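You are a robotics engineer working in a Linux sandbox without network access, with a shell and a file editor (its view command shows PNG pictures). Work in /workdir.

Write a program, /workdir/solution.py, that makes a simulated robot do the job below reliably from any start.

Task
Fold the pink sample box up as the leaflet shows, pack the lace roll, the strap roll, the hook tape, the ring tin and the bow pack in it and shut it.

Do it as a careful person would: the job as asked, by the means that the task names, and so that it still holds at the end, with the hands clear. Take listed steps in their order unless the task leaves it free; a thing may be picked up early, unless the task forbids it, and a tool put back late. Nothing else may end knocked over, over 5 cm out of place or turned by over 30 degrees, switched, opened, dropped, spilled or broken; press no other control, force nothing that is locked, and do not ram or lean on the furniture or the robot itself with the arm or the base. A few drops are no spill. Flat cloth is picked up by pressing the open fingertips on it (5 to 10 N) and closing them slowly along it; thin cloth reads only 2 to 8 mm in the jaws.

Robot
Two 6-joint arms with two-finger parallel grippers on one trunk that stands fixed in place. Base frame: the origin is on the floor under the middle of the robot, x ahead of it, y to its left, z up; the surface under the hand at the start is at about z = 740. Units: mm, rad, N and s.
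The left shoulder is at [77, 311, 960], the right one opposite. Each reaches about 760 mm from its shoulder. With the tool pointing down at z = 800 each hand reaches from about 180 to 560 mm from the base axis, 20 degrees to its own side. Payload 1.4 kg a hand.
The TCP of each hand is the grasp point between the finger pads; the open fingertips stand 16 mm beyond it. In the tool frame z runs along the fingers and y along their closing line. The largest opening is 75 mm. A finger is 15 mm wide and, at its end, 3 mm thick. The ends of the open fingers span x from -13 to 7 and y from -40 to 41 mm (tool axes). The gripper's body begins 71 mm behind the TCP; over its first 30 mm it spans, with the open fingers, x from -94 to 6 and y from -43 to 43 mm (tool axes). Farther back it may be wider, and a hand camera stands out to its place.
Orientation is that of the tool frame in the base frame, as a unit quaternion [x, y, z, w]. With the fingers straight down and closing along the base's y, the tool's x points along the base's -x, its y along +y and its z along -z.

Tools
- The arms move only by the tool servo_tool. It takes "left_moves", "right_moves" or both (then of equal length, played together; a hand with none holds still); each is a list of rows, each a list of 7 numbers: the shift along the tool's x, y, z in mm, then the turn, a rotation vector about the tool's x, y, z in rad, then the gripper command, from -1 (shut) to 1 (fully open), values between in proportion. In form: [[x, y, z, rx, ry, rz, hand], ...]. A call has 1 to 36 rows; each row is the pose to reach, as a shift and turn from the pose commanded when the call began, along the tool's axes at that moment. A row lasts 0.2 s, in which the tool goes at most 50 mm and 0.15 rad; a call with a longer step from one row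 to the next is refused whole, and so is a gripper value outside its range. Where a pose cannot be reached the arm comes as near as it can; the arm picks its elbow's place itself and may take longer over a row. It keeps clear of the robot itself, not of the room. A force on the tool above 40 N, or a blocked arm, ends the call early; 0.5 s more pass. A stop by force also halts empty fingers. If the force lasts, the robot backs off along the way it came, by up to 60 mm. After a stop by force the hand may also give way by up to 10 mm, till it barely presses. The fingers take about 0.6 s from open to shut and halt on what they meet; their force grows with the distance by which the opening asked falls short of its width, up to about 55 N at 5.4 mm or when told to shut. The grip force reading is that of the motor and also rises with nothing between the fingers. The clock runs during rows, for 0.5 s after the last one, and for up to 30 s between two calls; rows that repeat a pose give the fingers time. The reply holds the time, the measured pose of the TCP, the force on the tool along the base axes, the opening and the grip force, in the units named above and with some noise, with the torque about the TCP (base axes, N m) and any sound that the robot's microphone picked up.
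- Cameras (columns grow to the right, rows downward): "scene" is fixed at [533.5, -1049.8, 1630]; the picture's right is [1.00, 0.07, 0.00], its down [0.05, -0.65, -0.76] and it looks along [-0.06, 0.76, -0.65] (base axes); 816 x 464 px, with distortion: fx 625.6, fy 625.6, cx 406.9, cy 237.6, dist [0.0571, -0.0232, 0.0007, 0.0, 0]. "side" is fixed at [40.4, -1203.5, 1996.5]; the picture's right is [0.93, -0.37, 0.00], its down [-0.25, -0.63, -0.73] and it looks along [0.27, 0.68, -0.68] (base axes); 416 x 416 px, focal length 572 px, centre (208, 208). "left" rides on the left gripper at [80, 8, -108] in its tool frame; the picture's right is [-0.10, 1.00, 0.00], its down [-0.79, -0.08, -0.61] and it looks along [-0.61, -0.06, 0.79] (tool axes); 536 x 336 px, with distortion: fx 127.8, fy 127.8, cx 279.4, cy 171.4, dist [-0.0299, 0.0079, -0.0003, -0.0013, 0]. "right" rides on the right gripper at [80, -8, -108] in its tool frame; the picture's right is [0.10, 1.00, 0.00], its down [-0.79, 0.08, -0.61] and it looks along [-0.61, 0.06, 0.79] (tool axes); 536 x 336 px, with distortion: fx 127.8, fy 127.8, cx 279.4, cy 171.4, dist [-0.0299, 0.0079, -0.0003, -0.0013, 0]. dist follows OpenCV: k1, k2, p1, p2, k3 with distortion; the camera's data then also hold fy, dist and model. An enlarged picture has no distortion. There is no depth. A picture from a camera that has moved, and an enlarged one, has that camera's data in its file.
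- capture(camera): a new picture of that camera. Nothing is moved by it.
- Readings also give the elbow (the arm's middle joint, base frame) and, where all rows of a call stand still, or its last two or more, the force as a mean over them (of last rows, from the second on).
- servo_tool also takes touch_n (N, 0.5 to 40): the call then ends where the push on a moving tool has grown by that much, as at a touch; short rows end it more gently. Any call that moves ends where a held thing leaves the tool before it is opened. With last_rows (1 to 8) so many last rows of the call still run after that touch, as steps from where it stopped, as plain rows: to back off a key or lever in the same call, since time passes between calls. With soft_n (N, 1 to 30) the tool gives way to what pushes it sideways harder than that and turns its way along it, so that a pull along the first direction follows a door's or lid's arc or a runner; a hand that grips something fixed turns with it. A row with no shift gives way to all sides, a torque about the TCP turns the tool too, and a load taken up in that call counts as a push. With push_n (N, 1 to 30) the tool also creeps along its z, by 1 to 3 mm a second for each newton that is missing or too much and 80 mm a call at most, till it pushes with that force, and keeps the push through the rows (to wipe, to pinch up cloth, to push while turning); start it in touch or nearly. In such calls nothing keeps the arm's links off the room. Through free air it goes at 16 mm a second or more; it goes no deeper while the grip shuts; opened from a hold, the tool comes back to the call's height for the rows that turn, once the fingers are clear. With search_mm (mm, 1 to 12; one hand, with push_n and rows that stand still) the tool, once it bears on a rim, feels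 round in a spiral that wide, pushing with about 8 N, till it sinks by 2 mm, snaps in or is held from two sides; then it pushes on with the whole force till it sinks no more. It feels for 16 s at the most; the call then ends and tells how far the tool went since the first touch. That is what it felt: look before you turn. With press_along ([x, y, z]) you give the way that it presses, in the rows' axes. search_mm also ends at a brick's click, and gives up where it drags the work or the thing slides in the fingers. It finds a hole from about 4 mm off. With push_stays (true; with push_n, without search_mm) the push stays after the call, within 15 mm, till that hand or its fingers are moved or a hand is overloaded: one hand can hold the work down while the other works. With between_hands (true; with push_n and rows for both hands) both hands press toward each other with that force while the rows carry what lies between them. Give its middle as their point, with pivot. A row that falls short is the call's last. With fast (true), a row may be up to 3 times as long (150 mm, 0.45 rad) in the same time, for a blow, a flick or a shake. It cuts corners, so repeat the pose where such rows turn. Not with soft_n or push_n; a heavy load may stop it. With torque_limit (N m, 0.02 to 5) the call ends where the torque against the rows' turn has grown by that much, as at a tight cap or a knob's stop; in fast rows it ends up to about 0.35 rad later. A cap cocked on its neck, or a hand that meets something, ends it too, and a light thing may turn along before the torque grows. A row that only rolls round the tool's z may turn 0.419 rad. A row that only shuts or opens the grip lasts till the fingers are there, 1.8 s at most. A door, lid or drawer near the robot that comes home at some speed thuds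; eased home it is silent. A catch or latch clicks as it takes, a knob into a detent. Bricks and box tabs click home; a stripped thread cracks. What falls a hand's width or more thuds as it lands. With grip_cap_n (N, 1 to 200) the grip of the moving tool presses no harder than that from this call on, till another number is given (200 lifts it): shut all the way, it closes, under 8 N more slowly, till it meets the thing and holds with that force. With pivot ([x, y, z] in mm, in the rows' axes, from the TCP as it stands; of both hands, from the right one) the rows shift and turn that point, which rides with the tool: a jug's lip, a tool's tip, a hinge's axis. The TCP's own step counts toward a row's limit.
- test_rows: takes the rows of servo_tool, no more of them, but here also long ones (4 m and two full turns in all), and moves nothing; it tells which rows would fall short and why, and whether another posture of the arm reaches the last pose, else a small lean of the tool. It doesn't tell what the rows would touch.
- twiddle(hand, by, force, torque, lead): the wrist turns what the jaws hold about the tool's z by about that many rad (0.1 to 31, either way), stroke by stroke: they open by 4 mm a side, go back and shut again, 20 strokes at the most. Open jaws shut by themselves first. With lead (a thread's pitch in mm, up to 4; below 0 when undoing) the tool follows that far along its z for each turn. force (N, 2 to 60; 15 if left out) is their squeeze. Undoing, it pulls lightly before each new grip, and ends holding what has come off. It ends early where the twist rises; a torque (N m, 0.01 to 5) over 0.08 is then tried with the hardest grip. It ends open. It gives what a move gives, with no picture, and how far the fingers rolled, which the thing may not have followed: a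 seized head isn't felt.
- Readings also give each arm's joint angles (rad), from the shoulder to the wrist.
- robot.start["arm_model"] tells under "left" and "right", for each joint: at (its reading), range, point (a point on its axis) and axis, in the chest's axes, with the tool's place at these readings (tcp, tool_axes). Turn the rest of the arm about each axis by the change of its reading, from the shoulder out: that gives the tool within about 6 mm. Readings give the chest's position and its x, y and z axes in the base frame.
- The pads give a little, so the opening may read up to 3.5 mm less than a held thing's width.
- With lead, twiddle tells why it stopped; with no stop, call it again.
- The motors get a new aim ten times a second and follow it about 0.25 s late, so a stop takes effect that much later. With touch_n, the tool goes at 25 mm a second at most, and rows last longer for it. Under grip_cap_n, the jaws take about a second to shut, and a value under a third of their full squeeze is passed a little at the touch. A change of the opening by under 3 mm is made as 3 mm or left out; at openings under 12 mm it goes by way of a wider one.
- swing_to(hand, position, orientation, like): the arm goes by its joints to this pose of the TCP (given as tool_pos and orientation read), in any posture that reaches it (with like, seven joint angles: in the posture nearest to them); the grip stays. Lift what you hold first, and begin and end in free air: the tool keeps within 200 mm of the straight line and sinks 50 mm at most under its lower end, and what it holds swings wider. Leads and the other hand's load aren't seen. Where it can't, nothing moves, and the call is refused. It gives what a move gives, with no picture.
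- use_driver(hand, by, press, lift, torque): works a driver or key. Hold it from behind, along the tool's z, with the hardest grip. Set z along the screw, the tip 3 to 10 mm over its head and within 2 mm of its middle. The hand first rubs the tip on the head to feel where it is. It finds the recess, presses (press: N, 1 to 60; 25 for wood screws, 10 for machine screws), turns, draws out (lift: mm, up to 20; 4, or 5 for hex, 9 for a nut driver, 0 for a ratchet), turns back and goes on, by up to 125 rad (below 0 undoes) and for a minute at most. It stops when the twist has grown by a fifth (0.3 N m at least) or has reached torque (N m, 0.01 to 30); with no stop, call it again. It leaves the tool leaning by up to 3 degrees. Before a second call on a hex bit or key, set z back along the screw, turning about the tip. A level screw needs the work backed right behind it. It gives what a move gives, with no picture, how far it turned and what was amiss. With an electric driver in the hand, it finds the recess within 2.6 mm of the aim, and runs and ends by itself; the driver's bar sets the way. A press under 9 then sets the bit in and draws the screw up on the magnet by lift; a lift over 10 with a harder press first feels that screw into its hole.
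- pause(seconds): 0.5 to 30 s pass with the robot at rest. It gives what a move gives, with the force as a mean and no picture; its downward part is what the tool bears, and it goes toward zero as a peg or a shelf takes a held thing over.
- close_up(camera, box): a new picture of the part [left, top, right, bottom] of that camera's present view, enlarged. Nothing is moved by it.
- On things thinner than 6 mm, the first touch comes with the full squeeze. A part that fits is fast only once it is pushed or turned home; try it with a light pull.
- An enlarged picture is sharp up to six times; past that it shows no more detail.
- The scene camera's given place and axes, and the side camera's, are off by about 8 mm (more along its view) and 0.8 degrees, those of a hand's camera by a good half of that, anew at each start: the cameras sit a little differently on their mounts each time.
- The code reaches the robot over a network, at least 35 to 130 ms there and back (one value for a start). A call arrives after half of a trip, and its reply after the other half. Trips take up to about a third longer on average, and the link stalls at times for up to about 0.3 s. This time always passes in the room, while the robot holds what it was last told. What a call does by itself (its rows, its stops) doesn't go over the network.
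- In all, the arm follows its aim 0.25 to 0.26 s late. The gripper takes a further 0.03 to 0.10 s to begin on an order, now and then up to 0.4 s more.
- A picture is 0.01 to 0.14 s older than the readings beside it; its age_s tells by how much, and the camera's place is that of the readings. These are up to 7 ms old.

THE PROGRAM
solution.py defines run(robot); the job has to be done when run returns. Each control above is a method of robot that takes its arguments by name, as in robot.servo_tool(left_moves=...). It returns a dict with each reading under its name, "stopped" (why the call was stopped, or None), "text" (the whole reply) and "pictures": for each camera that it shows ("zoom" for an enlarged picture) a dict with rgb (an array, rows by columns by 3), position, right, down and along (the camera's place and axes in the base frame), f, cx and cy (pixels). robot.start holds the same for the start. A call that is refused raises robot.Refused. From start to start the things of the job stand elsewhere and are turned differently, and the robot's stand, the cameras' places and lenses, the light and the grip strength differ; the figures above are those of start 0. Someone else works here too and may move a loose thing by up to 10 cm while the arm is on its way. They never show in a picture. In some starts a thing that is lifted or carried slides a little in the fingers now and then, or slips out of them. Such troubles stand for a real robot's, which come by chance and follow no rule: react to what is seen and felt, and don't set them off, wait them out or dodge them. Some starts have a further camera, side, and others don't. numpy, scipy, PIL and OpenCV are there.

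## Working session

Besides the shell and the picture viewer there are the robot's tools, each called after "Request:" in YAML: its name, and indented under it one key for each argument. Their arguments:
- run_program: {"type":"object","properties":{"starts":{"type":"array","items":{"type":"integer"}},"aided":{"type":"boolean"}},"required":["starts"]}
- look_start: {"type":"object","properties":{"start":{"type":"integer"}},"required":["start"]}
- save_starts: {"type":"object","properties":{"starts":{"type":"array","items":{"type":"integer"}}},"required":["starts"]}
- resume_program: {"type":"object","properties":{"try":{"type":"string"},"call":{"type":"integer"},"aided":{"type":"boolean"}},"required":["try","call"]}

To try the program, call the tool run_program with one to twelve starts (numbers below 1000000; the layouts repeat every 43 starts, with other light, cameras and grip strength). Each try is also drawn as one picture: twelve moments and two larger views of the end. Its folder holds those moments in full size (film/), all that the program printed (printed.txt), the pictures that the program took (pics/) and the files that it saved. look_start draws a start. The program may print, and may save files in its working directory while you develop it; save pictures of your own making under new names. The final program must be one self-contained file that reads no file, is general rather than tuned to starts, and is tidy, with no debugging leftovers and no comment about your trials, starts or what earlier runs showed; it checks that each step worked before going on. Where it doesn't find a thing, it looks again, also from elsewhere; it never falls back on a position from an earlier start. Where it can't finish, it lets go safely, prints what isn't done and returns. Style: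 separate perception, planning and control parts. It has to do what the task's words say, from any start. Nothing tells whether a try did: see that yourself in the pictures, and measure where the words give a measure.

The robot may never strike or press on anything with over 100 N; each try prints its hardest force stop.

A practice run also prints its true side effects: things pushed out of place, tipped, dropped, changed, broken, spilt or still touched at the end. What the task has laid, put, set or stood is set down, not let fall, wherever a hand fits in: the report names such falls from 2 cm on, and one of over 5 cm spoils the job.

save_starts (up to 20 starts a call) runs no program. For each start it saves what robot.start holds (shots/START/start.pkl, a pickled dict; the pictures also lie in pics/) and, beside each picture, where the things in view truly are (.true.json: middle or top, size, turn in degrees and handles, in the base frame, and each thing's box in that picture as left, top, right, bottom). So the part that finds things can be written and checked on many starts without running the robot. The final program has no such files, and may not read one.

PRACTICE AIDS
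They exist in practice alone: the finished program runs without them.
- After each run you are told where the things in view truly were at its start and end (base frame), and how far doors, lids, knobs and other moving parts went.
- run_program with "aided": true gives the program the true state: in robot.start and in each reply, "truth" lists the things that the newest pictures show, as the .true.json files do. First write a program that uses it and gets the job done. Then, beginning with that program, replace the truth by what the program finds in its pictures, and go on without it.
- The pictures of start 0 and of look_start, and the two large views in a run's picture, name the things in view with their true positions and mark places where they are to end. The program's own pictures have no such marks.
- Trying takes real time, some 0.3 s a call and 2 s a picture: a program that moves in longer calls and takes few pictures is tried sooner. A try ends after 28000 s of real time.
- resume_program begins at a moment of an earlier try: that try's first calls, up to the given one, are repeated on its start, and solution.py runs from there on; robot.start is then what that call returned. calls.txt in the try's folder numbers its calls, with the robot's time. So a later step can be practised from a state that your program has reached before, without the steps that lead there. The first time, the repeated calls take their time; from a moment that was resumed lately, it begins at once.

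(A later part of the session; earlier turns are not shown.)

Request:
run_program:
  starts: [107,32,33,34,35,36,37,38,39,40,41,42]
  aided: false

```text
start 107: the program ran to its end; ended at 3083 s after 1713 calls; force stops 4, the hardest at 40 N; side effects: none; picture: runs/100_start107/film.png
truly, at the start (base frame, mm): pink sample box middle [298.0, 187.0, 741.0], turned -173.0 degrees; lace roll middle [258.0, 454.0, 752.0], turned -117.0 degrees; pink sample box inside top [298.0, 185.0, 743.0], turned -173.0 degrees; strap roll middle [477.0, 378.0, 749.0], turned 24.0 degrees; hook tape middle [327.0, -234.0, 754.0], turned 71.0 degrees; ring tin middle [476.0, -129.0, 750.0], turned -45.0 degrees; bow pack middle [239.0, -217.0, 751.0], turned -36.0 degrees; pink sample box front wall middle [286.0, 290.0, 741.0], turned to -0.0 degrees (shut 90.0, open 0.0); pink sample box lid middle [322.0, -15.0, 741.0], turned to 0.0 degrees (shut 90.0, open 0.0); pink sample box lid flap middle [333.0, -109.0, 741.0], turned to 0.0 degrees (shut 90.0, open 0.0); pink sample box right lid wing middle [209.0, -32.0, 741.0], turned to 0.0 degrees (shut 90.0, open 0.0); pink sample box wall top middle [282.0, 316.0, 741.0], turned to -0.0 degrees (shut 90.0, open 0.0); pink sample box inner wall middle [279.0, 341.0, 741.0], turned to 0.0 degrees (shut 90.0, open 0.0); pink sample box left side middle [421.0, 202.0, 741.0], turned to 0.0 degrees (shut 90.0, open 0.0); pink sample box left front ear middle [408.0, 307.0, 741.0], turned to -0.0 degrees (shut 90.0, open 0.0); pink sample box back wall middle [310.0, 83.0, 741.0], turned to -0.0 degrees (shut 90.0, open 0.0)
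truly, at the end (base frame, mm): pink sample box middle [374.0, 8.0, 741.0], turned 176.0 degrees; lace roll middle [425.0, -29.0, 755.0], turned -82.0 degrees; pink sample box inside top [374.0, 6.0, 743.0], turned 176.0 degrees; strap roll middle [319.0, 42.0, 752.0], turned 39.0 degrees; hook tape middle [431.0, 34.0, 757.0], turned -176.0 degrees; ring tin middle [373.0, 12.0, 753.0], turned 49.0 degrees; bow pack middle [316.0, -29.0, 754.0], turned -5.0 degrees; pink sample box lid flap middle [363.0, -162.0, 920.0], turned to 77.8 degrees (shut 90.0, open 0.0); pink sample box lid middle [365.0, -142.0, 840.0], turned to 20.3 degrees (shut 90.0, open 0.0); pink sample box right lid wing middle [268.0, -122.0, 851.0], turned to 86.6 degrees (shut 90.0, open 0.0); pink sample box left lid wing middle [467.0, -135.0, 850.0], turned to 75.5 degrees (shut 90.0, open 0.0); pink sample box wall top middle [379.0, 86.0, 787.0], turned to 81.8 degrees (shut 90.0, open 0.0); pink sample box right front ear middle [306.0, 91.0, 765.0], turned to 89.6 degrees (shut 90.0, open 0.0); pink sample box back wall middle [368.0, -91.0, 757.0], turned to 42.6 degrees (shut 90.0, open 0.0); pink sample box front wall middle [379.0, 89.0, 764.0], turned to 89.4 degrees (shut 90.0, open 0.0); pink sample box right back ear middle [293.0, -66.0, 764.0], turned to 88.0 degrees (shut 90.0, open 0.0)
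truly, parts that move: pink sample box front wall turns from 90 (shut) to 0 (open) degrees: -0 at the start, -1 to 89.8 on the way, 89.4 at the end; pink sample box lid turns from 90 (shut) to 0 (open) degrees: 0 at the start, -0.9 to 43.2 on the way, 20.3 at the end; pink sample box lid flap turns from 90 (shut) to 0 (open) degrees: 0 at the start, 0 to 131.6 on the way, 77.8 at the end; pink sample box right lid wing turns from 90 (shut) to 0 (open) degrees: 0 at the start, 0 to 166.4 on the way, 86.6 at the end; pink sample box wall top turns from 90 (shut) to 0 (open) degrees: -0 at the start, -0 to 97.5 on the way, 81.8 at the end; pink sample box inner wall turns from 90 (shut) to 0 (open) degrees: 0 at the start, -0.3 to 109 on the way, 97.2 at the end; pink sample box left side turns from 90 (shut) to 0 (open) degrees: 0 at the start, -0.1 to 148.5 on the way, 88.6 at the end; pink sample box left front ear turns from 90 (shut) to 0 (open) degrees: -0 at the start, -28.5 to 142.6 on the way, 89.9 at the end
bending up the left side: a move fell short: stopped in row 3 (right hand): the force on the tool passed its limit at 40 N (the readings are from after the stop); the commanded pose is now the measured one; trying again
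bending up the left side: a move fell short: stopped in row 2 (right hand): the force on the tool passed its limit at 40 N (the readings are from after the stop); the commanded pose is now the measured one; trying again
bending up the left side: a move fell short: stopped in row 2 (right hand): the force on the tool passed its limit at 40 N (the readings are from after the stop); the commanded pose is now the measured one; trying again
shutting the lid: the lid has not come over; trying again
shutting the lid: the lid has not come over; trying again
shutting the lid: the lid has not come over; trying again
shutting the lid: the lid has not come over; trying again
1713/3083s FAILED shutting the lid Trouble('it does not stay as it should')

start 32: the program ran to its end; ended at 379 s after 254 calls; force stops 0; side effects: none; picture: runs/100_start32/film.png
truly, at the start (base frame, mm): pink sample box middle [400.0, 159.0, 741.0], turned 173.0 degrees; lace roll middle [238.0, 339.0, 752.0], turned 92.0 degrees; pink sample box inside top [400.0, 157.0, 743.0], turned 173.0 degrees; strap roll middle [415.0, 426.0, 749.0], turned -36.0 degrees; hook tape middle [534.0, -185.0, 754.0], turned -100.0 degrees; ring tin middle [374.0, -251.0, 750.0], turned 50.0 degrees; bow pack middle [565.0, -288.0, 751.0], turned -106.0 degrees; pink sample box right side middle [277.0, 174.0, 741.0], turned to 0.0 degrees (shut 90.0, open 0.0); pink sample box right front ear middle [290.0, 280.0, 741.0], turned to -0.0 degrees (shut 90.0, open 0.0); pink sample box right back ear middle [265.0, 71.0, 741.0], turned to 0.0 degrees (shut 90.0, open 0.0); pink sample box front wall middle [413.0, 262.0, 741.0], turned to -0.0 degrees (shut 90.0, open 0.0); pink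 sample box back wall middle [388.0, 55.0, 741.0], turned to -0.0 degrees (shut 90.0, open 0.0); pink sample box wall top middle [416.0, 288.0, 741.0], turned to -0.0 degrees (shut 90.0, open 0.0); pink sample box inner wall middle [419.0, 313.0, 741.0], turned to 0.0 degrees (shut 90.0, open 0.0); pink sample box right lid wing middle [262.0, -32.0, 741.0], turned to 0.0 degrees (shut 90.0, open 0.0); pink sample box lid middle [376.0, -43.0, 741.0], turned to 0.0 degrees (shut 90.0, open 0.0)
truly, at the end (base frame, mm): pink sample box middle [400.0, 159.0, 741.0], turned 173.0 degrees; lace roll middle [238.0, 339.0, 752.0], turned 92.0 degrees; pink sample box inside top [400.0, 157.0, 743.0], turned 173.0 degrees; strap roll middle [415.0, 426.0, 749.0], turned -36.0 degrees; hook tape middle [534.0, -185.0, 754.0], turned -100.0 degrees; ring tin middle [374.0, -251.0, 750.0], turned 50.0 degrees; bow pack middle [565.0, -288.0, 751.0], turned -106.0 degrees; pink sample box right front ear middle [290.0, 280.0, 741.0], turned to -0.0 degrees (shut 90.0, open 0.0); pink sample box right side middle [277.0, 174.0, 741.0], turned to 0.0 degrees (shut 90.0, open 0.0); pink sample box front wall middle [413.0, 262.0, 741.0], turned to -0.0 degrees (shut 90.0, open 0.0); pink sample box lid flap middle [365.0, -137.0, 741.0], turned to 0.0 degrees (shut 90.0, open 0.0); pink sample box wall top middle [416.0, 288.0, 741.0], turned to -0.0 degrees (shut 90.0, open 0.0); pink sample box inner wall middle [419.0, 313.0, 741.0], turned to 0.0 degrees (shut 90.0, open 0.0); pink sample box right back ear middle [265.0, 71.0, 741.0], turned to 0.0 degrees (shut 90.0, open 0.0); pink sample box back wall middle [388.0, 55.0, 741.0], turned to -0.0 degrees (shut 90.0, open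 0.0); pink sample box lid middle [376.0, -43.0, 741.0], turned to 0.0 degrees (shut 90.0, open 0.0)
truly, parts that move: pink sample box right side turns from 90 (shut) to 0 (open) degrees: 0 at the start, 0 to 0 on the way, 0 at the end; pink sample box right front ear turns from 90 (shut) to 0 (open) degrees: -0 at the start, -0 to -0 on the way, -0 at the end; pink sample box right back ear turns from 90 (shut) to 0 (open) degrees: 0 at the start, 0 to 0 on the way, 0 at the end; pink sample box front wall turns from 90 (shut) to 0 (open) degrees: -0 at the start, -0 to -0 on the way, -0 at the end; pink sample box back wall turns from 90 (shut) to 0 (open) degrees: -0 at the start, -0 to -0 on the way, -0 at the end; pink sample box wall top turns from 90 (shut) to 0 (open) degrees: -0 at the start, -0 to -0 on the way, -0 at the end; pink sample box inner wall turns from 90 (shut) to 0 (open) degrees: 0 at the start, 0 to 0 on the way, 0 at the end; pink sample box right lid wing turns from 90 (shut) to 0 (open) degrees: 0 at the start, 0 to 0 on the way, 0 at the end
bending up the right side: the hands cannot get at it; trying again
bending up the right side: the hands cannot get at it; trying again
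bending up the right side: the hands cannot get at it; trying again
bending up the right side: the hands cannot get at it; trying again
bending up the right side: the hands cannot get at it; trying again
bending up the right side: the hands cannot get at it; trying again
254/378s FAILED bending up the right side Trouble('it does not stay as it should')

start 33: the program ran to its end; ended at 2023 s after 1110 calls; force stops 0; side effects: none; picture: runs/100_start33/film.png
truly, at the start (base frame, mm): pink sample box middle [391.0, 22.0, 741.0], turned 164.0 degrees; lace roll middle [307.0, 265.0, 752.0], turned 78.0 degrees; pink sample box inside top [390.0, 21.0, 743.0], turned 164.0 degrees; strap roll middle [414.0, 307.0, 749.0], turned 73.0 degrees; hook tape middle [507.0, -326.0, 754.0], turned 139.0 degrees; ring tin middle [352.0, -401.0, 750.0], turned -145.0 degrees; bow pack middle [470.0, -479.0, 751.0], turned -80.0 degrees; pink sample box right side middle [272.0, 57.0, 741.0], turned to 0.0 degrees (shut 90.0, open 0.0); pink sample box right front ear middle [301.0, 159.0, 741.0], turned to -0.0 degrees (shut 90.0, open 0.0); pink sample box right back ear middle [243.0, -43.0, 741.0], turned to 0.0 degrees (shut 90.0, open 0.0); pink sample box front wall middle [420.0, 123.0, 741.0], turned to -0.0 degrees (shut 90.0, open 0.0); pink sample box wall top middle [427.0, 147.0, 741.0], turned to -0.0 degrees (shut 90.0, open 0.0); pink sample box back wall middle [362.0, -78.0, 741.0], turned to -0.0 degrees (shut 90.0, open 0.0); pink sample box inner wall middle [434.0, 172.0, 741.0], turned to 0.0 degrees (shut 90.0, open 0.0); pink sample box right lid wing middle [224.0, -144.0, 741.0], turned to 0.0 degrees (shut 90.0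, open 0.0); pink sample box lid flap middle [308.0, -264.0, 741.0], turned to 0.0 degrees (shut 90.0, open 0.0)
truly, at the end (base frame, mm): pink sample box middle [354.0, 148.0, 741.0], turned 171.0 degrees; lace roll middle [302.0, 185.0, 755.0], turned -171.0 degrees; pink sample box inside top [354.0, 146.0, 743.0], turned 171.0 degrees; strap roll middle [401.0, 102.0, 752.0], turned 162.0 degrees; hook tape middle [410.0, 165.0, 757.0], turned 149.0 degrees; ring tin middle [361.0, 171.0, 753.0], turned -15.0 degrees; bow pack middle [296.0, 120.0, 754.0], turned -9.0 degrees; pink sample box right front ear middle [295.0, 237.0, 764.0], turned to 89.6 degrees (shut 90.0, open 0.0); pink sample box wall top middle [367.0, 225.0, 787.0], turned to 89.4 degrees (shut 90.0, open 0.0); pink sample box front wall middle [367.0, 229.0, 764.0], turned to 89.3 degrees (shut 90.0, open 0.0); pink sample box lid flap middle [365.0, 217.0, 769.0], turned to 87.0 degrees (shut 90.0, open 0.0); pink sample box inner wall middle [366.0, 221.0, 765.0], turned to 89.7 degrees (shut 90.0, open 0.0); pink sample box right side middle [254.0, 164.0, 764.0], turned to 90.0 degrees (shut 90.0, open 0.0); pink sample box right lid wing middle [259.0, 159.0, 770.0], turned to 94.9 degrees (shut 90.0, open 0.0); pink sample box left front ear middle [439.0, 213.0, 764.0], turned to 89.6 degrees (shut 90.0, open 0.0); pink sample box lid middle [353.0, 141.0, 787.0], turned to 92.4 degrees (shut 90.0, open 0.0)
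truly, parts that move: pink sample box right side turns from 90 (shut) to 0 (open) degrees: 0 at the start, 0 to 148.7 on the way, 90 at the end; pink sample box right front ear turns from 90 (shut) to 0 (open) degrees: -0 at the start, -28.8 to 142.6 on the way, 89.6 at the end; pink sample box right back ear turns from 90 (shut) to 0 (open) degrees: 0 at the start, -29.2 to 153.7 on the way, 89.4 at the end; pink sample box front wall turns from 90 (shut) to 0 (open) degrees: -0 at the start, -0.1 to 91.1 on the way, 89.3 at the end; pink sample box wall top turns from 90 (shut) to 0 (open) degrees: -0 at the start, -0.1 to 97.7 on the way, 89.4 at the end; pink sample box back wall turns from 90 (shut) to 0 (open) degrees: -0 at the start, -1.4 to 90.6 on the way, 87.2 at the end; pink sample box inner wall turns from 90 (shut) to 0 (open) degrees: 0 at the start, -0.2 to 110.5 on the way, 89.7 at the end; pink sample box right lid wing turns from 90 (shut) to 0 (open) degrees: 0 at the start, 0 to 167.2 on the way, 94.9 at the end
1110/2023s FINISHED

start 34: the program ran to its end; ended at 2456 s after 1399 calls; force stops 0; side effects: none; picture: runs/100_start34/film.png
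truly, at the start (base frame, mm): pink sample box middle [474.0, 126.0, 741.0], turned -171.0 degrees; lace roll middle [565.0, 383.0, 752.0], turned -122.0 degrees; pink sample box inside top [475.0, 124.0, 743.0], turned -171.0 degrees; strap roll middle [432.0, 409.0, 749.0], turned -12.0 degrees; hook tape middle [632.0, -280.0, 754.0], turned -58.0 degrees; ring tin middle [541.0, -257.0, 750.0], turned 15.0 degrees; bow pack middle [492.0, -413.0, 751.0], turned 71.0 degrees; pink sample box right side middle [352.0, 106.0, 741.0], turned to 0.0 degrees (shut 90.0, open 0.0); pink sample box right front ear middle [335.0, 212.0, 741.0], turned to -0.0 degrees (shut 90.0, open 0.0); pink sample box right back ear middle [368.0, 4.0, 741.0], turned to 0.0 degrees (shut 90.0, open 0.0); pink sample box front wall middle [458.0, 229.0, 741.0], turned to -0.0 degrees (shut 90.0, open 0.0); pink sample box wall top middle [454.0, 254.0, 741.0], turned to -0.0 degrees (shut 90.0, open 0.0); pink sample box inner wall middle [450.0, 279.0, 741.0], turned to 0.0 degrees (shut 90.0, open 0.0); pink sample box back wall middle [491.0, 23.0, 741.0], turned to -0.0 degrees (shut 90.0, open 0.0); pink sample box right lid wing middle [394.0, -96.0, 741.0], turned to 0.0 degrees (shut 90.0, open 0.0); pink sample box left side middle [597.0, 145.0, 741.0], turned to 0.0 degrees (shut 90.0, open 0.0)
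truly, at the end (base frame, mm): pink sample box middle [451.0, 79.0, 741.0], turned 171.0 degrees; lace roll middle [400.0, 126.0, 755.0], turned -91.0 degrees; pink sample box inside top [451.0, 78.0, 743.0], turned 171.0 degrees; strap roll middle [507.0, 45.0, 752.0], turned 42.0 degrees; hook tape middle [514.0, 106.0, 757.0], turned 111.0 degrees; ring tin middle [454.0, 82.0, 753.0], turned 26.0 degrees; bow pack middle [388.0, 53.0, 754.0], turned 171.0 degrees; pink sample box wall top middle [464.0, 157.0, 787.0], turned to 85.8 degrees (shut 90.0, open 0.0); pink sample box right front ear middle [392.0, 169.0, 764.0], turned to 89.6 degrees (shut 90.0, open 0.0); pink sample box front wall middle [464.0, 160.0, 764.0], turned to 89.4 degrees (shut 90.0, open 0.0); pink sample box inner wall middle [463.0, 153.0, 765.0], turned to 93.2 degrees (shut 90.0, open 0.0); pink sample box lid flap middle [443.0, 31.0, 922.0], turned to 78.8 degrees (shut 90.0, open 0.0); pink sample box left front ear middle [535.0, 145.0, 763.0], turned to 89.6 degrees (shut 90.0, open 0.0); pink sample box right side middle [351.0, 96.0, 764.0], turned to 89.1 degrees (shut 90.0, open 0.0); pink sample box right lid wing middle [325.0, 13.0, 853.0], turned to 4.6 degrees (shut 90.0, open 0.0); pink sample box lid middle [437.0, -8.0, 850.0], turned to 55.3 degrees (shut 90.0, open 0.0)
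truly, parts that move: pink sample box right side turns from 90 (shut) to 0 (open) degrees: 0 at the start, 0 to 141.7 on the way, 89.1 at the end; pink sample box right front ear turns from 90 (shut) to 0 (open) degrees: -0 at the start, -15.7 to 142.2 on the way, 89.6 at the end; pink sample box right back ear turns from 90 (shut) to 0 (open) degrees: 0 at the start, -15.7 to 151.9 on the way, 89.1 at the end; pink sample box front wall turns from 90 (shut) to 0 (open) degrees: -0 at the start, -1.3 to 91.2 on the way, 89.4 at the end; pink sample box wall top turns from 90 (shut) to 0 (open) degrees: -0 at the start, -0.1 to 97.7 on the way, 85.8 at the end; pink sample box inner wall turns from 90 (shut) to 0 (open) degrees: 0 at the start, -0.8 to 107.6 on the way, 93.2 at the end; pink sample box back wall turns from 90 (shut) to 0 (open) degrees: -0 at the start, -2 to 91.4 on the way, 87.3 at the end; pink sample box right lid wing turns from 90 (shut) to 0 (open) degrees: 0 at the start, -19.9 to 164.5 on the way, 4.6 at the end
1399/2455s FAILED shutting the lid Trouble('it does not stay as it should')

start 35: the program ran to its end; ended at 1969 s after 1139 calls; force stops 1, the hardest at 40 N; side effects: none; picture: runs/100_start35/film.png
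truly, at the start (base frame, mm): pink sample box middle [333.0, 199.0, 741.0], turned 172.0 degrees; lace roll middle [374.0, 549.0, 752.0], turned 133.0 degrees; pink sample box inside top [333.0, 198.0, 743.0], turned 172.0 degrees; strap roll middle [327.0, 456.0, 749.0], turned -71.0 degrees; hook tape middle [241.0, -222.0, 754.0], turned 129.0 degrees; ring tin middle [453.0, -150.0, 750.0], turned 35.0 degrees; bow pack middle [372.0, -253.0, 751.0], turned -93.0 degrees; pink sample box front wall middle [347.0, 303.0, 741.0], turned to -0.0 degrees (shut 90.0, open 0.0); pink sample box wall top middle [351.0, 328.0, 741.0], turned to -0.0 degrees (shut 90.0, open 0.0); pink sample box right front ear middle [225.0, 322.0, 741.0], turned to -0.0 degrees (shut 90.0, open 0.0); pink sample box right side middle [210.0, 216.0, 741.0], turned to 0.0 degrees (shut 90.0, open 0.0); pink sample box inner wall middle [354.0, 354.0, 741.0], turned to 0.0 degrees (shut 90.0, open 0.0); pink sample box lid middle [306.0, -2.0, 741.0], turned to 0.0 degrees (shut 90.0, open 0.0); pink sample box lid flap middle [294.0, -96.0, 741.0], turned to 0.0 degrees (shut 90.0, open 0.0); pink sample box right lid wing middle [193.0, 10.0, 741.0], turned to 0.0 degrees (shut 90.0, open 0.0); pink sample box back wall middle [319.0, 96.0, 741.0], turned to -0.0 degrees (shut 90.0, open 0.0)
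truly, at the end (base frame, mm): pink sample box middle [405.0, 145.0, 741.0], turned 170.0 degrees; lace roll middle [450.0, 102.0, 755.0], turned -177.0 degrees; pink sample box inside top [405.0, 143.0, 743.0], turned 170.0 degrees; strap roll middle [352.0, 186.0, 752.0], turned -61.0 degrees; hook tape middle [461.0, 167.0, 757.0], turned -121.0 degrees; ring tin middle [404.0, 152.0, 753.0], turned 125.0 degrees; bow pack middle [346.0, 119.0, 754.0], turned -10.0 degrees; pink sample box right front ear middle [347.0, 235.0, 764.0], turned to 89.6 degrees (shut 90.0, open 0.0); pink sample box wall top middle [419.0, 222.0, 787.0], turned to 85.3 degrees (shut 90.0, open 0.0); pink sample box front wall middle [419.0, 225.0, 764.0], turned to 89.4 degrees (shut 90.0, open 0.0); pink sample box right side middle [305.0, 163.0, 764.0], turned to 90.6 degrees (shut 90.0, open 0.0); pink sample box inner wall middle [418.0, 218.0, 765.0], turned to 93.7 degrees (shut 90.0, open 0.0); pink sample box right lid wing middle [310.0, 158.0, 768.0], turned to 94.5 degrees (shut 90.0, open 0.0); pink sample box lid flap middle [417.0, 214.0, 767.0], turned to 86.2 degrees (shut 90.0, open 0.0); pink sample box lid middle [404.0, 138.0, 786.0], turned to 93.3 degrees (shut 90.0, open 0.0); pink sample box left front ear middle [491.0, 209.0, 764.0], turned to 89.6 degrees (shut 90.0, open 0.0)
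truly, parts that move: pink sample box front wall turns from 90 (shut) to 0 (open) degrees: -0 at the start, -0.3 to 90.9 on the way, 89.4 at the end; pink sample box wall top turns from 90 (shut) to 0 (open) degrees: -0 at the start, -0 to 97.5 on the way, 85.3 at the end; pink sample box right front ear turns from 90 (shut) to 0 (open) degrees: -0 at the start, -27.9 to 142.4 on the way, 89.6 at the end; pink sample box right side turns from 90 (shut) to 0 (open) degrees: 0 at the start, 0 to 148.4 on the way, 90.6 at the end; pink sample box inner wall turns from 90 (shut) to 0 (open) degrees: 0 at the start, -1 to 110.4 on the way, 93.7 at the end; pink sample box lid turns from 90 (shut) to 0 (open) degrees: 0 at the start, -1 to 93.3 on the way, 93.3 at the end; pink sample box lid flap turns from 90 (shut) to 0 (open) degrees: 0 at the start, 0 to 135.4 on the way, 86.2 at the end; pink sample box right lid wing turns from 90 (shut) to 0 (open) degrees: 0 at the start, 0 to 166.6 on the way, 94.5 at the end
creasing the left side: a move fell short: stopped in row 10 (left hand): the force on the tool passed its limit at 40 N (the readings are from after the stop); the commanded pose is now the measured one; trying again
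1139/1969s FINISHED

start 36: the program ran to its end; ended at 2088 s after 1135 calls; force stops 0; side effects: none; picture: runs/100_start36/film.png
truly, at the start (base frame, mm): pink sample box middle [477.0, 152.0, 741.0], turned -176.0 degrees; lace roll middle [611.0, 442.0, 752.0], turned 91.0 degrees; pink sample box inside top [477.0, 150.0, 743.0], turned -176.0 degrees; strap roll middle [462.0, 473.0, 749.0], turned -176.0 degrees; hook tape middle [380.0, -201.0, 754.0], turned 52.0 degrees; ring tin middle [479.0, -234.0, 750.0], turned -105.0 degrees; bow pack middle [680.0, -269.0, 751.0], turned -59.0 degrees; pink sample box right front ear middle [346.0, 250.0, 741.0], turned to -0.0 degrees (shut 90.0, open 0.0); pink sample box right side middle [353.0, 144.0, 741.0], turned to 0.0 degrees (shut 90.0, open 0.0); pink sample box front wall middle [470.0, 256.0, 741.0], turned to -0.0 degrees (shut 90.0, open 0.0); pink sample box wall top middle [468.0, 282.0, 741.0], turned to -0.0 degrees (shut 90.0, open 0.0); pink sample box inner wall middle [467.0, 307.0, 741.0], turned to 0.0 degrees (shut 90.0, open 0.0); pink sample box right back ear middle [360.0, 40.0, 741.0], turned to 0.0 degrees (shut 90.0, open 0.0); pink sample box right lid wing middle [377.0, -62.0, 741.0], turned to 0.0 degrees (shut 90.0, open 0.0); pink sample box back wall middle [484.0, 48.0, 741.0], turned to -0.0 degrees (shut 90.0, open 0.0); pink sample box left front ear middle [594.0, 266.0, 741.0], turned to -0.0 degrees (shut 90.0, open 0.0)
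truly, at the end (base frame, mm): pink sample box middle [435.0, 91.0, 741.0], turned -179.0 degrees; lace roll middle [494.0, 56.0, 755.0], turned 70.0 degrees; pink sample box inside top [435.0, 89.0, 743.0], turned -179.0 degrees; strap roll middle [382.0, 123.0, 752.0], turned -157.0 degrees; hook tape middle [487.0, 121.0, 757.0], turned -69.0 degrees; ring tin middle [433.0, 100.0, 753.0], turned 94.0 degrees; bow pack middle [380.0, 57.0, 754.0], turned 1.0 degrees; pink sample box right front ear middle [361.0, 169.0, 764.0], turned to 89.6 degrees (shut 90.0, open 0.0); pink sample box wall top middle [434.0, 170.0, 787.0], turned to 80.8 degrees (shut 90.0, open 0.0); pink sample box front wall middle [434.0, 173.0, 764.0], turned to 89.4 degrees (shut 90.0, open 0.0); pink sample box inner wall middle [434.0, 166.0, 766.0], turned to 98.2 degrees (shut 90.0, open 0.0); pink sample box lid flap middle [434.0, 161.0, 766.0], turned to 86.0 degrees (shut 90.0, open 0.0); pink sample box right side middle [334.0, 90.0, 764.0], turned to 90.3 degrees (shut 90.0, open 0.0); pink sample box right lid wing middle [340.0, 85.0, 768.0], turned to 94.4 degrees (shut 90.0, open 0.0); pink sample box left front ear middle [507.0, 171.0, 764.0], turned to 89.6 degrees (shut 90.0, open 0.0); pink sample box lid middle [435.0, 84.0, 785.0], turned to 93.7 degrees (shut 90.0, open 0.0)
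truly, parts that move: pink sample box right front ear turns from 90 (shut) to 0 (open) degrees: -0 at the start, -11.3 to 139.8 on the way, 89.6 at the end; pink sample box right side turns from 90 (shut) to 0 (open) degrees: 0 at the start, 0 to 139.8 on the way, 90.3 at the end; pink sample box front wall turns from 90 (shut) to 0 (open) degrees: -0 at the start, -0.7 to 91.3 on the way, 89.4 at the end; pink sample box wall top turns from 90 (shut) to 0 (open) degrees: -0 at the start, -0.1 to 97.4 on the way, 80.8 at the end; pink sample box inner wall turns from 90 (shut) to 0 (open) degrees: 0 at the start, -0.9 to 106.3 on the way, 98.2 at the end; pink sample box right back ear turns from 90 (shut) to 0 (open) degrees: 0 at the start, -11.2 to 153.9 on the way, 90 at the end; pink sample box right lid wing turns from 90 (shut) to 0 (open) degrees: 0 at the start, 0 to 166.8 on the way, 94.4 at the end; pink sample box back wall turns from 90 (shut) to 0 (open) degrees: -0 at the start, -0.5 to 90.6 on the way, 87.3 at the end
1135/2087s FINISHED

start 37: the program ran to its end; ended at 2268 s after 1225 calls; force stops 0; side effects: none; picture: runs/100_start37/film.png
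truly, at the start (base frame, mm): pink sample box middle [486.0, 41.0, 741.0], turned 147.0 degrees; lace roll middle [460.0, 298.0, 752.0], turned -121.0 degrees; pink sample box inside top [485.0, 40.0, 743.0], turned 147.0 degrees; strap roll middle [566.0, 360.0, 749.0], turned -16.0 degrees; hook tape middle [480.0, -345.0, 754.0], turned 5.0 degrees; ring tin middle [586.0, -244.0, 750.0], turned 180.0 degrees; bow pack middle [672.0, -299.0, 751.0], turned -72.0 degrees; pink sample box right back ear middle [326.0, 23.0, 741.0], turned to 0.0 degrees (shut 90.0, open 0.0); pink sample box right side middle [383.0, 110.0, 741.0], turned to 0.0 degrees (shut 90.0, open 0.0); pink sample box right lid wing middle [278.0, -68.0, 741.0], turned to 0.0 degrees (shut 90.0, open 0.0); pink sample box right front ear middle [442.0, 199.0, 741.0], turned to -0.0 degrees (shut 90.0, open 0.0); pink sample box back wall middle [429.0, -46.0, 741.0], turned to -0.0 degrees (shut 90.0, open 0.0); pink sample box lid middle [375.0, -129.0, 741.0], turned to -0.0 degrees (shut 90.0, open 0.0); pink sample box lid flap middle [323.0, -208.0, 741.0], turned to 0.0 degrees (shut 90.0, open 0.0); pink sample box front wall middle [544.0, 128.0, 741.0], turned to -0.0 degrees (shut 90.0, open 0.0); pink sample box wall top middle [558.0, 150.0, 741.0], turned to -0.0 degrees (shut 90.0, open 0.0)
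truly, at the end (base frame, mm): pink sample box middle [433.0, -3.0, 741.0], turned 178.0 degrees; lace roll middle [372.0, -49.0, 755.0], turned -2.0 degrees; pink sample box inside top [433.0, -5.0, 743.0], turned 178.0 degrees; strap roll middle [489.0, 15.0, 752.0], turned 120.0 degrees; hook tape middle [376.0, 23.0, 757.0], turned -15.0 degrees; ring tin middle [429.0, -19.0, 753.0], turned -122.0 degrees; bow pack middle [483.0, -53.0, 754.0], turned -3.0 degrees; pink sample box right front ear middle [362.0, 77.0, 763.0], turned to 89.6 degrees (shut 90.0, open 0.0); pink sample box right back ear middle [355.0, -80.0, 763.0], turned to 89.4 degrees (shut 90.0, open 0.0); pink sample box wall top middle [435.0, 75.0, 787.0], turned to 89.6 degrees (shut 90.0, open 0.0); pink sample box front wall middle [435.0, 78.0, 764.0], turned to 89.4 degrees (shut 90.0, open 0.0); pink sample box back wall middle [430.0, -86.0, 764.0], turned to 87.3 degrees (shut 90.0, open 0.0); pink sample box inner wall middle [435.0, 71.0, 764.0], turned to 89.5 degrees (shut 90.0, open 0.0); pink sample box lid flap middle [435.0, 67.0, 764.0], turned to 85.4 degrees (shut 90.0, open 0.0)
truly, parts that move: pink sample box right back ear turns from 90 (shut) to 0 (open) degrees: 0 at the start, -29.2 to 152.9 on the way, 89.4 at the end; pink sample box right side turns from 90 (shut) to 0 (open) degrees: 0 at the start, 0 to 148.7 on the way, 91.2 at the end; pink sample box right lid wing turns from 90 (shut) to 0 (open) degrees: 0 at the start, 0 to 166 on the way, 92.6 at the end; pink sample box right front ear turns from 90 (shut) to 0 (open) degrees: -0 at the start, -28.7 to 142.3 on the way, 89.6 at the end; pink sample box back wall turns from 90 (shut) to 0 (open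) degrees: -0 at the start, -1.4 to 90.6 on the way, 87.3 at the end; pink sample box lid turns from 90 (shut) to 0 (open) degrees: -0 at the start, -0.9 to 95.3 on the way, 94.2 at the end; pink sample box lid flap turns from 90 (shut) to 0 (open) degrees: 0 at the start, 0 to 119.2 on the way, 85.4 at the end; pink sample box front wall turns from 90 (shut) to 0 (open) degrees: -0 at the start, -1.4 to 91 on the way, 89.4 at the end
shutting the lid: the flap does not go in; trying again
shutting the lid: the flap does not go in; trying again
shutting the lid: the box has been moved; trying again
1225/2268s FINISHED

start 38: the program ran to its end; ended at 1785 s after 1024 calls; force stops 0; side effects: none; picture: runs/100_start38/film.png
truly, at the start (base frame, mm): pink sample box middle [370.0, 124.0, 741.0], turned -172.0 degrees; lace roll middle [400.0, 364.0, 752.0], turned -103.0 degrees; pink sample box inside top [370.0, 122.0, 743.0], turned -172.0 degrees; strap roll middle [457.0, 492.0, 749.0], turned -123.0 degrees; hook tape middle [293.0, -233.0, 754.0], turned 42.0 degrees; ring tin middle [288.0, -352.0, 750.0], turned -122.0 degrees; bow pack middle [437.0, -381.0, 751.0], turned 29.0 degrees; pink sample box front wall middle [356.0, 227.0, 741.0], turned to -0.0 degrees (shut 90.0, open 0.0); pink sample box right lid wing middle [285.0, -96.0, 741.0], turned to 0.0 degrees (shut 90.0, open 0.0); pink sample box wall top middle [352.0, 253.0, 741.0], turned to -0.0 degrees (shut 90.0, open 0.0); pink sample box inner wall middle [349.0, 278.0, 741.0], turned to 0.0 degrees (shut 90.0, open 0.0); pink sample box lid middle [398.0, -77.0, 741.0], turned to 0.0 degrees (shut 90.0, open 0.0); pink sample box right front ear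 middle [232.0, 213.0, 741.0], turned to -0.0 degrees (shut 90.0, open 0.0); pink sample box right back ear middle [261.0, 4.0, 741.0], turned to 0.0 degrees (shut 90.0, open 0.0); pink sample box lid flap middle [411.0, -171.0, 741.0], turned to 0.0 degrees (shut 90.0, open 0.0); pink sample box back wall middle [384.0, 21.0, 741.0], turned to -0.0 degrees (shut 90.0, open 0.0)
truly, at the end (base frame, mm): pink sample box middle [344.0, 133.0, 741.0], turned -167.0 degrees; lace roll middle [387.0, 177.0, 755.0], turned -132.0 degrees; pink sample box inside top [345.0, 131.0, 743.0], turned -167.0 degrees; strap roll middle [281.0, 151.0, 752.0], turned -91.0 degrees; hook tape middle [404.0, 110.0, 757.0], turned 153.0 degrees; ring tin middle [341.0, 138.0, 753.0], turned -29.0 degrees; bow pack middle [300.0, 86.0, 754.0], turned 12.0 degrees; pink sample box wall top middle [327.0, 209.0, 787.0], turned to 88.9 degrees (shut 90.0, open 0.0); pink sample box front wall middle [326.0, 212.0, 764.0], turned to 89.3 degrees (shut 90.0, open 0.0); pink sample box right front ear middle [256.0, 193.0, 764.0], turned to 89.6 degrees (shut 90.0, open 0.0); pink sample box inner wall middle [328.0, 206.0, 765.0], turned to 90.2 degrees (shut 90.0, open 0.0); pink sample box lid flap middle [329.0, 201.0, 766.0], turned to 86.1 degrees (shut 90.0, open 0.0); pink sample box left front ear middle [398.0, 225.0, 764.0], turned to 89.6 degrees (shut 90.0, open 0.0); pink sample box lid middle [346.0, 126.0, 786.0], turned to 93.4 degrees (shut 90.0, open 0.0); pink sample box right side middle [245.0, 110.0, 764.0], turned to 89.3 degrees (shut 90.0, open 0.0); pink sample box right lid wing middle [252.0, 107.0, 768.0], turned to 94.1 degrees (shut 90.0, open 0.0)
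truly, parts that move: pink sample box front wall turns from 90 (shut) to 0 (open) degrees: -0 at the start, -0.2 to 91.1 on the way, 89.3 at the end; pink sample box right lid wing turns from 90 (shut) to 0 (open) degrees: 0 at the start, 0 to 166.6 on the way, 94.1 at the end; pink sample box wall top turns from 90 (shut) to 0 (open) degrees: -0 at the start, -0.1 to 97.5 on the way, 88.9 at the end; pink sample box inner wall turns from 90 (shut) to 0 (open) degrees: 0 at the start, -0.1 to 106.2 on the way, 90.2 at the end; pink sample box lid turns from 90 (shut) to 0 (open) degrees: 0 at the start, -0.8 to 93.4 on the way, 93.4 at the end; pink sample box right front ear turns from 90 (shut) to 0 (open) degrees: -0 at the start, -28.9 to 142.4 on the way, 89.6 at the end; pink sample box right back ear turns from 90 (shut) to 0 (open) degrees: 0 at the start, -29.4 to 153.6 on the way, 90 at the end; pink sample box lid flap turns from 90 (shut) to 0 (open) degrees: 0 at the start, 0 to 107.9 on the way, 86.1 at the end
packing the bow pack: the fingers have missed the bow pack; trying again
1024/1785s FINISHED

start 39: the program ran to its end; ended at 1901 s after 1027 calls; force stops 0; side effects: none; picture: runs/100_start39/film.png
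truly, at the start (base frame, mm): pink sample box middle [428.0, 92.0, 741.0], turned 38.0 degrees; lace roll middle [501.0, 367.0, 752.0], turned 124.0 degrees; pink sample box inside top [427.0, 93.0, 743.0], turned 38.0 degrees; strap roll middle [398.0, 472.0, 749.0], turned 15.0 degrees; hook tape middle [367.0, -314.0, 754.0], turned 119.0 degrees; ring tin middle [557.0, -328.0, 750.0], turned -93.0 degrees; bow pack middle [704.0, -153.0, 751.0], turned 63.0 degrees; pink sample box back wall middle [364.0, 173.0, 741.0], turned to -0.0 degrees (shut 90.0, open 0.0); pink sample box lid middle [303.0, 251.0, 741.0], turned to -0.0 degrees (shut 90.0, open 0.0); pink sample box left back ear middle [267.0, 96.0, 741.0], turned to 0.0 degrees (shut 90.0, open 0.0); pink sample box left lid wing middle [211.0, 183.0, 741.0], turned to 0.0 degrees (shut 90.0, open 0.0); pink sample box right lid wing middle [390.0, 324.0, 741.0], turned to 0.0 degrees (shut 90.0, open 0.0); pink sample box right back ear middle [462.0, 250.0, 741.0], turned to 0.0 degrees (shut 90.0, open 0.0); pink sample box lid flap middle [244.0, 326.0, 741.0], turned to 0.0 degrees (shut 90.0, open 0.0); pink sample box left side middle [331.0, 15.0, 741.0], turned to 0.0 degrees (shut 90.0, open 0.0); pink sample box right side middle [526.0, 168.0, 741.0], turned to 0.0 degrees (shut 90.0, open 0.0)
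truly, at the end (base frame, mm): pink sample box middle [490.0, -52.0, 741.0], turned 39.0 degrees; lace roll middle [430.0, -62.0, 755.0], turned 64.0 degrees; pink sample box inside top [489.0, -51.0, 743.0], turned 39.0 degrees; strap roll middle [515.0, 8.0, 752.0], turned -45.0 degrees; hook tape middle [464.0, -114.0, 757.0], turned -21.0 degrees; ring tin middle [486.0, -51.0, 753.0], turned -14.0 degrees; bow pack middle [704.0, -153.0, 751.0], turned 63.0 degrees; pink sample box wall top middle [540.0, -113.0, 786.0], turned to 92.8 degrees (shut 90.0, open 0.0); pink sample box inner wall middle [537.0, -110.0, 764.0], turned to 86.3 degrees (shut 90.0, open 0.0); pink sample box front wall middle [542.0, -115.0, 764.0], turned to 89.4 degrees (shut 90.0, open 0.0); pink sample box left side middle [412.0, -116.0, 764.0], turned to 90.1 degrees (shut 90.0, open 0.0); pink sample box back wall middle [428.0, 24.0, 756.0], turned to 40.5 degrees (shut 90.0, open 0.0); pink sample box right side middle [569.0, 12.0, 764.0], turned to 89.5 degrees (shut 90.0, open 0.0); pink sample box left front ear middle [483.0, -159.0, 764.0], turned to 89.6 degrees (shut 90.0, open 0.0); pink sample box left back ear middle [381.0, -38.0, 764.0], turned to 86.1 degrees (shut 90.0, open 0.0); pink sample box right front ear middle [596.0, -67.0, 764.0], turned to 89.6 degrees (shut 90.0, open 0.0)
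truly, parts that move: pink sample box back wall turns from 90 (shut) to 0 (open) degrees: -0 at the start, -1.8 to 90.6 on the way, 40.5 at the end; pink sample box lid turns from 90 (shut) to 0 (open) degrees: -0 at the start, -0.7 to 7.2 on the way, 0.1 at the end; pink sample box left back ear turns from 90 (shut) to 0 (open) degrees: 0 at the start, -17.9 to 154.1 on the way, 86.1 at the end; pink sample box left lid wing turns from 90 (shut) to 0 (open) degrees: 0 at the start, 0 to 166.7 on the way, 95.2 at the end; pink sample box right lid wing turns from 90 (shut) to 0 (open) degrees: 0 at the start, 0 to 166.3 on the way, 94.9 at the end; pink sample box right back ear turns from 90 (shut) to 0 (open) degrees: 0 at the start, -25 to 149.1 on the way, 85.9 at the end; pink sample box lid flap turns from 90 (shut) to 0 (open) degrees: 0 at the start, 0 to 109 on the way, 60.5 at the end; pink sample box left side turns from 90 (shut) to 0 (open) degrees: 0 at the start, 0 to 144.1 on the way, 90.1 at the end
1027/1901s FAILED packing the bow pack Trouble('the hands cannot get it into the box')

start 40: the program ran to its end; ended at 1896 s after 1041 calls; force stops 0; side effects: none; picture: runs/100_start40/film.png
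truly, at the start (base frame, mm): pink sample box middle [339.0, 9.0, 741.0], turned 156.0 degrees; lace roll middle [250.0, 323.0, 752.0], turned 46.0 degrees; pink sample box inside top [339.0, 7.0, 743.0], turned 156.0 degrees; strap roll middle [402.0, 284.0, 749.0], turned -60.0 degrees; hook tape middle [200.0, -316.0, 754.0], turned -92.0 degrees; ring tin middle [294.0, -412.0, 750.0], turned -67.0 degrees; bow pack middle [207.0, -418.0, 751.0], turned 168.0 degrees; pink sample box left lid wing middle [361.0, -226.0, 741.0], turned to 0.0 degrees (shut 90.0, open 0.0); pink sample box right side middle [226.0, 59.0, 741.0], turned to 0.0 degrees (shut 90.0, open 0.0); pink sample box lid middle [258.0, -177.0, 741.0], turned to 0.0 degrees (shut 90.0, open 0.0); pink sample box left back ear middle [411.0, -136.0, 741.0], turned to 0.0 degrees (shut 90.0, open 0.0); pink sample box right front ear middle [269.0, 156.0, 741.0], turned to -0.0 degrees (shut 90.0, open 0.0); pink sample box lid flap middle [220.0, -264.0, 741.0], turned to 0.0 degrees (shut 90.0, open 0.0); pink sample box back wall middle [297.0, -87.0, 741.0], turned to -0.0 degrees (shut 90.0, open 0.0); pink sample box right back ear middle [184.0, -36.0, 741.0], turned to 0.0 degrees (shut 90.0, open 0.0); pink sample box front wall middle [381.0, 104.0, 741.0], turned to -0.0 degrees (shut 90.0, open 0.0)
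truly, at the end (base frame, mm): pink sample box middle [347.0, 12.0, 741.0], turned -179.0 degrees; lace roll middle [296.0, -21.0, 755.0], turned 26.0 degrees; pink sample box inside top [347.0, 10.0, 743.0], turned -179.0 degrees; strap roll middle [398.0, 45.0, 752.0], turned -55.0 degrees; hook tape middle [290.0, 42.0, 757.0], turned -173.0 degrees; ring tin middle [349.0, 12.0, 753.0], turned 13.0 degrees; bow pack middle [403.0, -21.0, 754.0], turned -179.0 degrees; pink sample box right front ear middle [273.0, 89.0, 764.0], turned to 89.6 degrees (shut 90.0, open 0.0); pink sample box wall top middle [346.0, 91.0, 787.0], turned to 86.7 degrees (shut 90.0, open 0.0); pink sample box front wall middle [346.0, 94.0, 764.0], turned to 89.3 degrees (shut 90.0, open 0.0); pink sample box right back ear middle [272.0, -68.0, 764.0], turned to 89.3 degrees (shut 90.0, open 0.0); pink sample box inner wall middle [346.0, 87.0, 765.0], turned to 92.4 degrees (shut 90.0, open 0.0); pink sample box lid flap middle [346.0, 82.0, 767.0], turned to 86.2 degrees (shut 90.0, open 0.0); pink sample box back wall middle [349.0, -71.0, 764.0], turned to 87.2 degrees (shut 90.0, open 0.0); moulded cup middle [492.0, 746.0, 1000.0], turned 180.0 degrees; pink sample box left front ear middle [419.0, 92.0, 764.0], turned to 89.6 degrees (shut 90.0, open 0.0)
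truly, parts that move: pink sample box left lid wing turns from 90 (shut) to 0 (open) degrees: 0 at the start, 0 to 166.8 on the way, 94.6 at the end; pink sample box right side turns from 90 (shut) to 0 (open) degrees: 0 at the start, 0 to 143.3 on the way, 89.4 at the end; pink sample box lid turns from 90 (shut) to 0 (open) degrees: 0 at the start, -0.7 to 93.4 on the way, 93.4 at the end; pink sample box left back ear turns from 90 (shut) to 0 (open) degrees: 0 at the start, -29.7 to 151.8 on the way, 89.4 at the end; pink sample box right front ear turns from 90 (shut) to 0 (open) degrees: -0 at the start, -15.7 to 142.6 on the way, 89.6 at the end; pink sample box lid flap turns from 90 (shut) to 0 (open) degrees: 0 at the start, 0 to 130.3 on the way, 86.2 at the end; pink sample box back wall turns from 90 (shut) to 0 (open) degrees: -0 at the start, -1.1 to 90.6 on the way, 87.2 at the end; pink sample box right back ear turns from 90 (shut) to 0 (open) degrees: 0 at the start, -16.2 to 153.3 on the way, 89.3 at the end
packing the strap roll: the strap roll is not where it should be; trying again
1041/1895s FINISHED

start 41: the program ran to its end; ended at 1833 s after 1019 calls; force stops 0; side effects: none; picture: runs/100_start41/film.png
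truly, at the start (base frame, mm): pink sample box middle [368.0, 52.0, 741.0], turned -171.0 degrees; lace roll middle [483.0, 303.0, 752.0], turned 84.0 degrees; pink sample box inside top [368.0, 50.0, 743.0], turned -171.0 degrees; strap roll middle [346.0, 350.0, 749.0], turned -114.0 degrees; hook tape middle [570.0, -357.0, 754.0], turned 56.0 degrees; ring tin middle [307.0, -310.0, 750.0], turned -127.0 degrees; bow pack middle [399.0, -375.0, 751.0], turned 136.0 degrees; pink sample box front wall middle [351.0, 155.0, 741.0], turned to -0.0 degrees (shut 90.0, open 0.0); pink sample box wall top middle [347.0, 180.0, 741.0], turned to -0.0 degrees (shut 90.0, open 0.0); pink sample box right front ear middle [228.0, 137.0, 741.0], turned to -0.0 degrees (shut 90.0, open 0.0); pink sample box inner wall middle [343.0, 205.0, 741.0], turned to 0.0 degrees (shut 90.0, open 0.0); pink sample box right side middle [245.0, 32.0, 741.0], turned to 0.0 degrees (shut 90.0, open 0.0); pink sample box right lid wing middle [288.0, -170.0, 741.0], turned to 0.0 degrees (shut 90.0, open 0.0); pink sample box left front ear middle [473.0, 177.0, 741.0], turned to -0.0 degrees (shut 90.0, open 0.0); pink sample box left side middle [490.0, 72.0, 741.0], turned to 0.0 degrees (shut 90.0, open 0.0); pink sample box right back ear middle [262.0, -70.0, 741.0], turned to 0.0 degrees (shut 90.0, open 0.0)
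truly, at the end (base frame, mm): pink sample box middle [379.0, 87.0, 741.0], turned -160.0 degrees; lace roll middle [418.0, 135.0, 755.0], turned 84.0 degrees; pink sample box inside top [380.0, 85.0, 743.0], turned -160.0 degrees; strap roll middle [318.0, 98.0, 752.0], turned -54.0 degrees; hook tape middle [444.0, 71.0, 757.0], turned 115.0 degrees; ring tin middle [377.0, 102.0, 753.0], turned -48.0 degrees; bow pack middle [341.0, 35.0, 754.0], turned -159.0 degrees; pink sample box wall top middle [352.0, 160.0, 787.0], turned to 80.4 degrees (shut 90.0, open 0.0); pink sample box front wall middle [351.0, 163.0, 764.0], turned to 89.4 degrees (shut 90.0, open 0.0); pink sample box inner wall middle [353.0, 157.0, 766.0], turned to 98.6 degrees (shut 90.0, open 0.0); pink sample box lid flap middle [355.0, 152.0, 769.0], turned to 86.9 degrees (shut 90.0, open 0.0); pink sample box left front ear middle [421.0, 186.0, 764.0], turned to 89.6 degrees (shut 90.0, open 0.0); pink sample box right front ear middle [283.0, 135.0, 764.0], turned to 89.6 degrees (shut 90.0, open 0.0); pink sample box lid middle [382.0, 80.0, 787.0], turned to 92.6 degrees (shut 90.0, open 0.0); pink sample box left lid wing middle [471.0, 116.0, 770.0], turned to 93.5 degrees (shut 90.0, open 0.0); pink sample box left side middle [475.0, 122.0, 764.0], turned to 89.2 degrees (shut 90.0, open 0.0)
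truly, parts that move: pink sample box front wall turns from 90 (shut) to 0 (open) degrees: -0 at the start, -0.1 to 90.9 on the way, 89.4 at the end; pink sample box wall top turns from 90 (shut) to 0 (open) degrees: -0 at the start, -0.2 to 97.6 on the way, 80.4 at the end; pink sample box right front ear turns from 90 (shut) to 0 (open) degrees: -0 at the start, -30.5 to 143.6 on the way, 89.6 at the end; pink sample box inner wall turns from 90 (shut) to 0 (open) degrees: 0 at the start, -1 to 104.7 on the way, 98.6 at the end; pink sample box right side turns from 90 (shut) to 0 (open) degrees: 0 at the start, 0 to 149.2 on the way, 89.2 at the end; pink sample box right lid wing turns from 90 (shut) to 0 (open) degrees: 0 at the start, 0 to 165.9 on the way, 93.2 at the end; pink sample box left front ear turns from 90 (shut) to 0 (open) degrees: -0 at the start, -30.1 to 141.3 on the way, 89.6 at the end; pink sample box left side turns from 90 (shut) to 0 (open) degrees: 0 at the start, 0 to 149.2 on the way, 89.2 at the end
1019/1833s FINISHED

start 42: the program ran to its end; ended at 2644 s after 1436 calls; force stops 0; side effects: none; picture: runs/100_start42/film.png
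truly, at the start (base frame, mm): pink sample box middle [482.0, 161.0, 741.0], turned 171.0 degrees; lace roll middle [440.0, 420.0, 752.0], turned 69.0 degrees; pink sample box inside top [482.0, 159.0, 743.0], turned 171.0 degrees; strap roll middle [563.0, 429.0, 749.0], turned 40.0 degrees; hook tape middle [390.0, -374.0, 754.0], turned -89.0 degrees; ring tin middle [433.0, -227.0, 750.0], turned -7.0 degrees; bow pack middle [492.0, -387.0, 751.0], turned 166.0 degrees; pink sample box right front ear middle [376.0, 286.0, 741.0], turned to -0.0 degrees (shut 90.0, open 0.0); pink sample box inner wall middle [507.0, 314.0, 741.0], turned to 0.0 degrees (shut 90.0, open 0.0); pink sample box wall top middle [502.0, 289.0, 741.0], turned to -0.0 degrees (shut 90.0, open 0.0); pink sample box right side middle [359.0, 181.0, 741.0], turned to 0.0 degrees (shut 90.0, open 0.0); pink sample box front wall middle [498.0, 264.0, 741.0], turned to -0.0 degrees (shut 90.0, open 0.0); pink sample box lid flap middle [434.0, -133.0, 741.0], turned to 0.0 degrees (shut 90.0, open 0.0)
truly, at the end (base frame, mm): pink sample box middle [467.0, 27.0, 741.0], turned -180.0 degrees; lace roll middle [416.0, -9.0, 755.0], turned 107.0 degrees; pink sample box inside top [467.0, 25.0, 743.0], turned -180.0 degrees; strap roll middle [524.0, -14.0, 752.0], turned 100.0 degrees; hook tape middle [522.0, 56.0, 757.0], turned 50.0 degrees; ring tin middle [468.0, 21.0, 753.0], turned 134.0 degrees; bow pack middle [410.0, 60.0, 754.0], turned -89.0 degrees; pink sample box lid flap middle [467.0, -125.0, 927.0], turned to 78.1 degrees (shut 90.0, open 0.0); pink sample box right lid wing middle [366.0, -98.0, 855.0], turned to 76.4 degrees (shut 90.0, open 0.0); pink sample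 box lid middle [467.0, -113.0, 846.0], turned to 21.7 degrees (shut 90.0, open 0.0); pink sample box right front ear middle [395.0, 105.0, 763.0], turned to 89.6 degrees (shut 90.0, open 0.0); pink sample box wall top middle [467.0, 105.0, 786.0], turned to 93.3 degrees (shut 90.0, open 0.0); pink sample box right back ear middle [392.0, -52.0, 763.0], turned to 88.1 degrees (shut 90.0, open 0.0); pink sample box front wall middle [467.0, 109.0, 764.0], turned to 89.4 degrees (shut 90.0, open 0.0); pink sample box inner wall middle [467.0, 102.0, 764.0], turned to 85.8 degrees (shut 90.0, open 0.0); pink sample box left lid wing middle [563.0, -98.0, 855.0], turned to 94.7 degrees (shut 90.0, open 0.0)
truly, parts that move: pink sample box right front ear turns from 90 (shut) to 0 (open) degrees: -0 at the start, -21.9 to 142.2 on the way, 89.6 at the end; pink sample box inner wall turns from 90 (shut) to 0 (open) degrees: 0 at the start, -0.2 to 108.8 on the way, 85.8 at the end; pink sample box wall top turns from 90 (shut) to 0 (open) degrees: -0 at the start, -0.1 to 97.2 on the way, 93.3 at the end; pink sample box right side turns from 90 (shut) to 0 (open) degrees: 0 at the start, 0 to 145.9 on the way, 91.7 at the end; pink sample box front wall turns from 90 (shut) to 0 (open) degrees: -0 at the start, -0.2 to 91 on the way, 89.4 at the end; pink sample box lid flap turns from 90 (shut) to 0 (open) degrees: 0 at the start, 0 to 132.6 on the way, 78.1 at the end; pink sample box right back ear turns from 90 (shut) to 0 (open) degrees: 0 at the start, -22.2 to 148.4 on the way, 88.1 at the end; pink sample box back wall turns from 90 (shut) to 0 (open) degrees: -0 at the start, -1.5 to 91.1 on the way, 47.2 at the end
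packing the lace roll: the lace roll is not where it should be; trying again
shutting the lid: the lid has not come over; trying again
shutting the lid: the lid has not come over; trying again
shutting the lid: the lid has not come over; trying again
shutting the lid: the lid has not come over; trying again
1436/2643s FAILED shutting the lid Trouble('it does not stay as it should')
```

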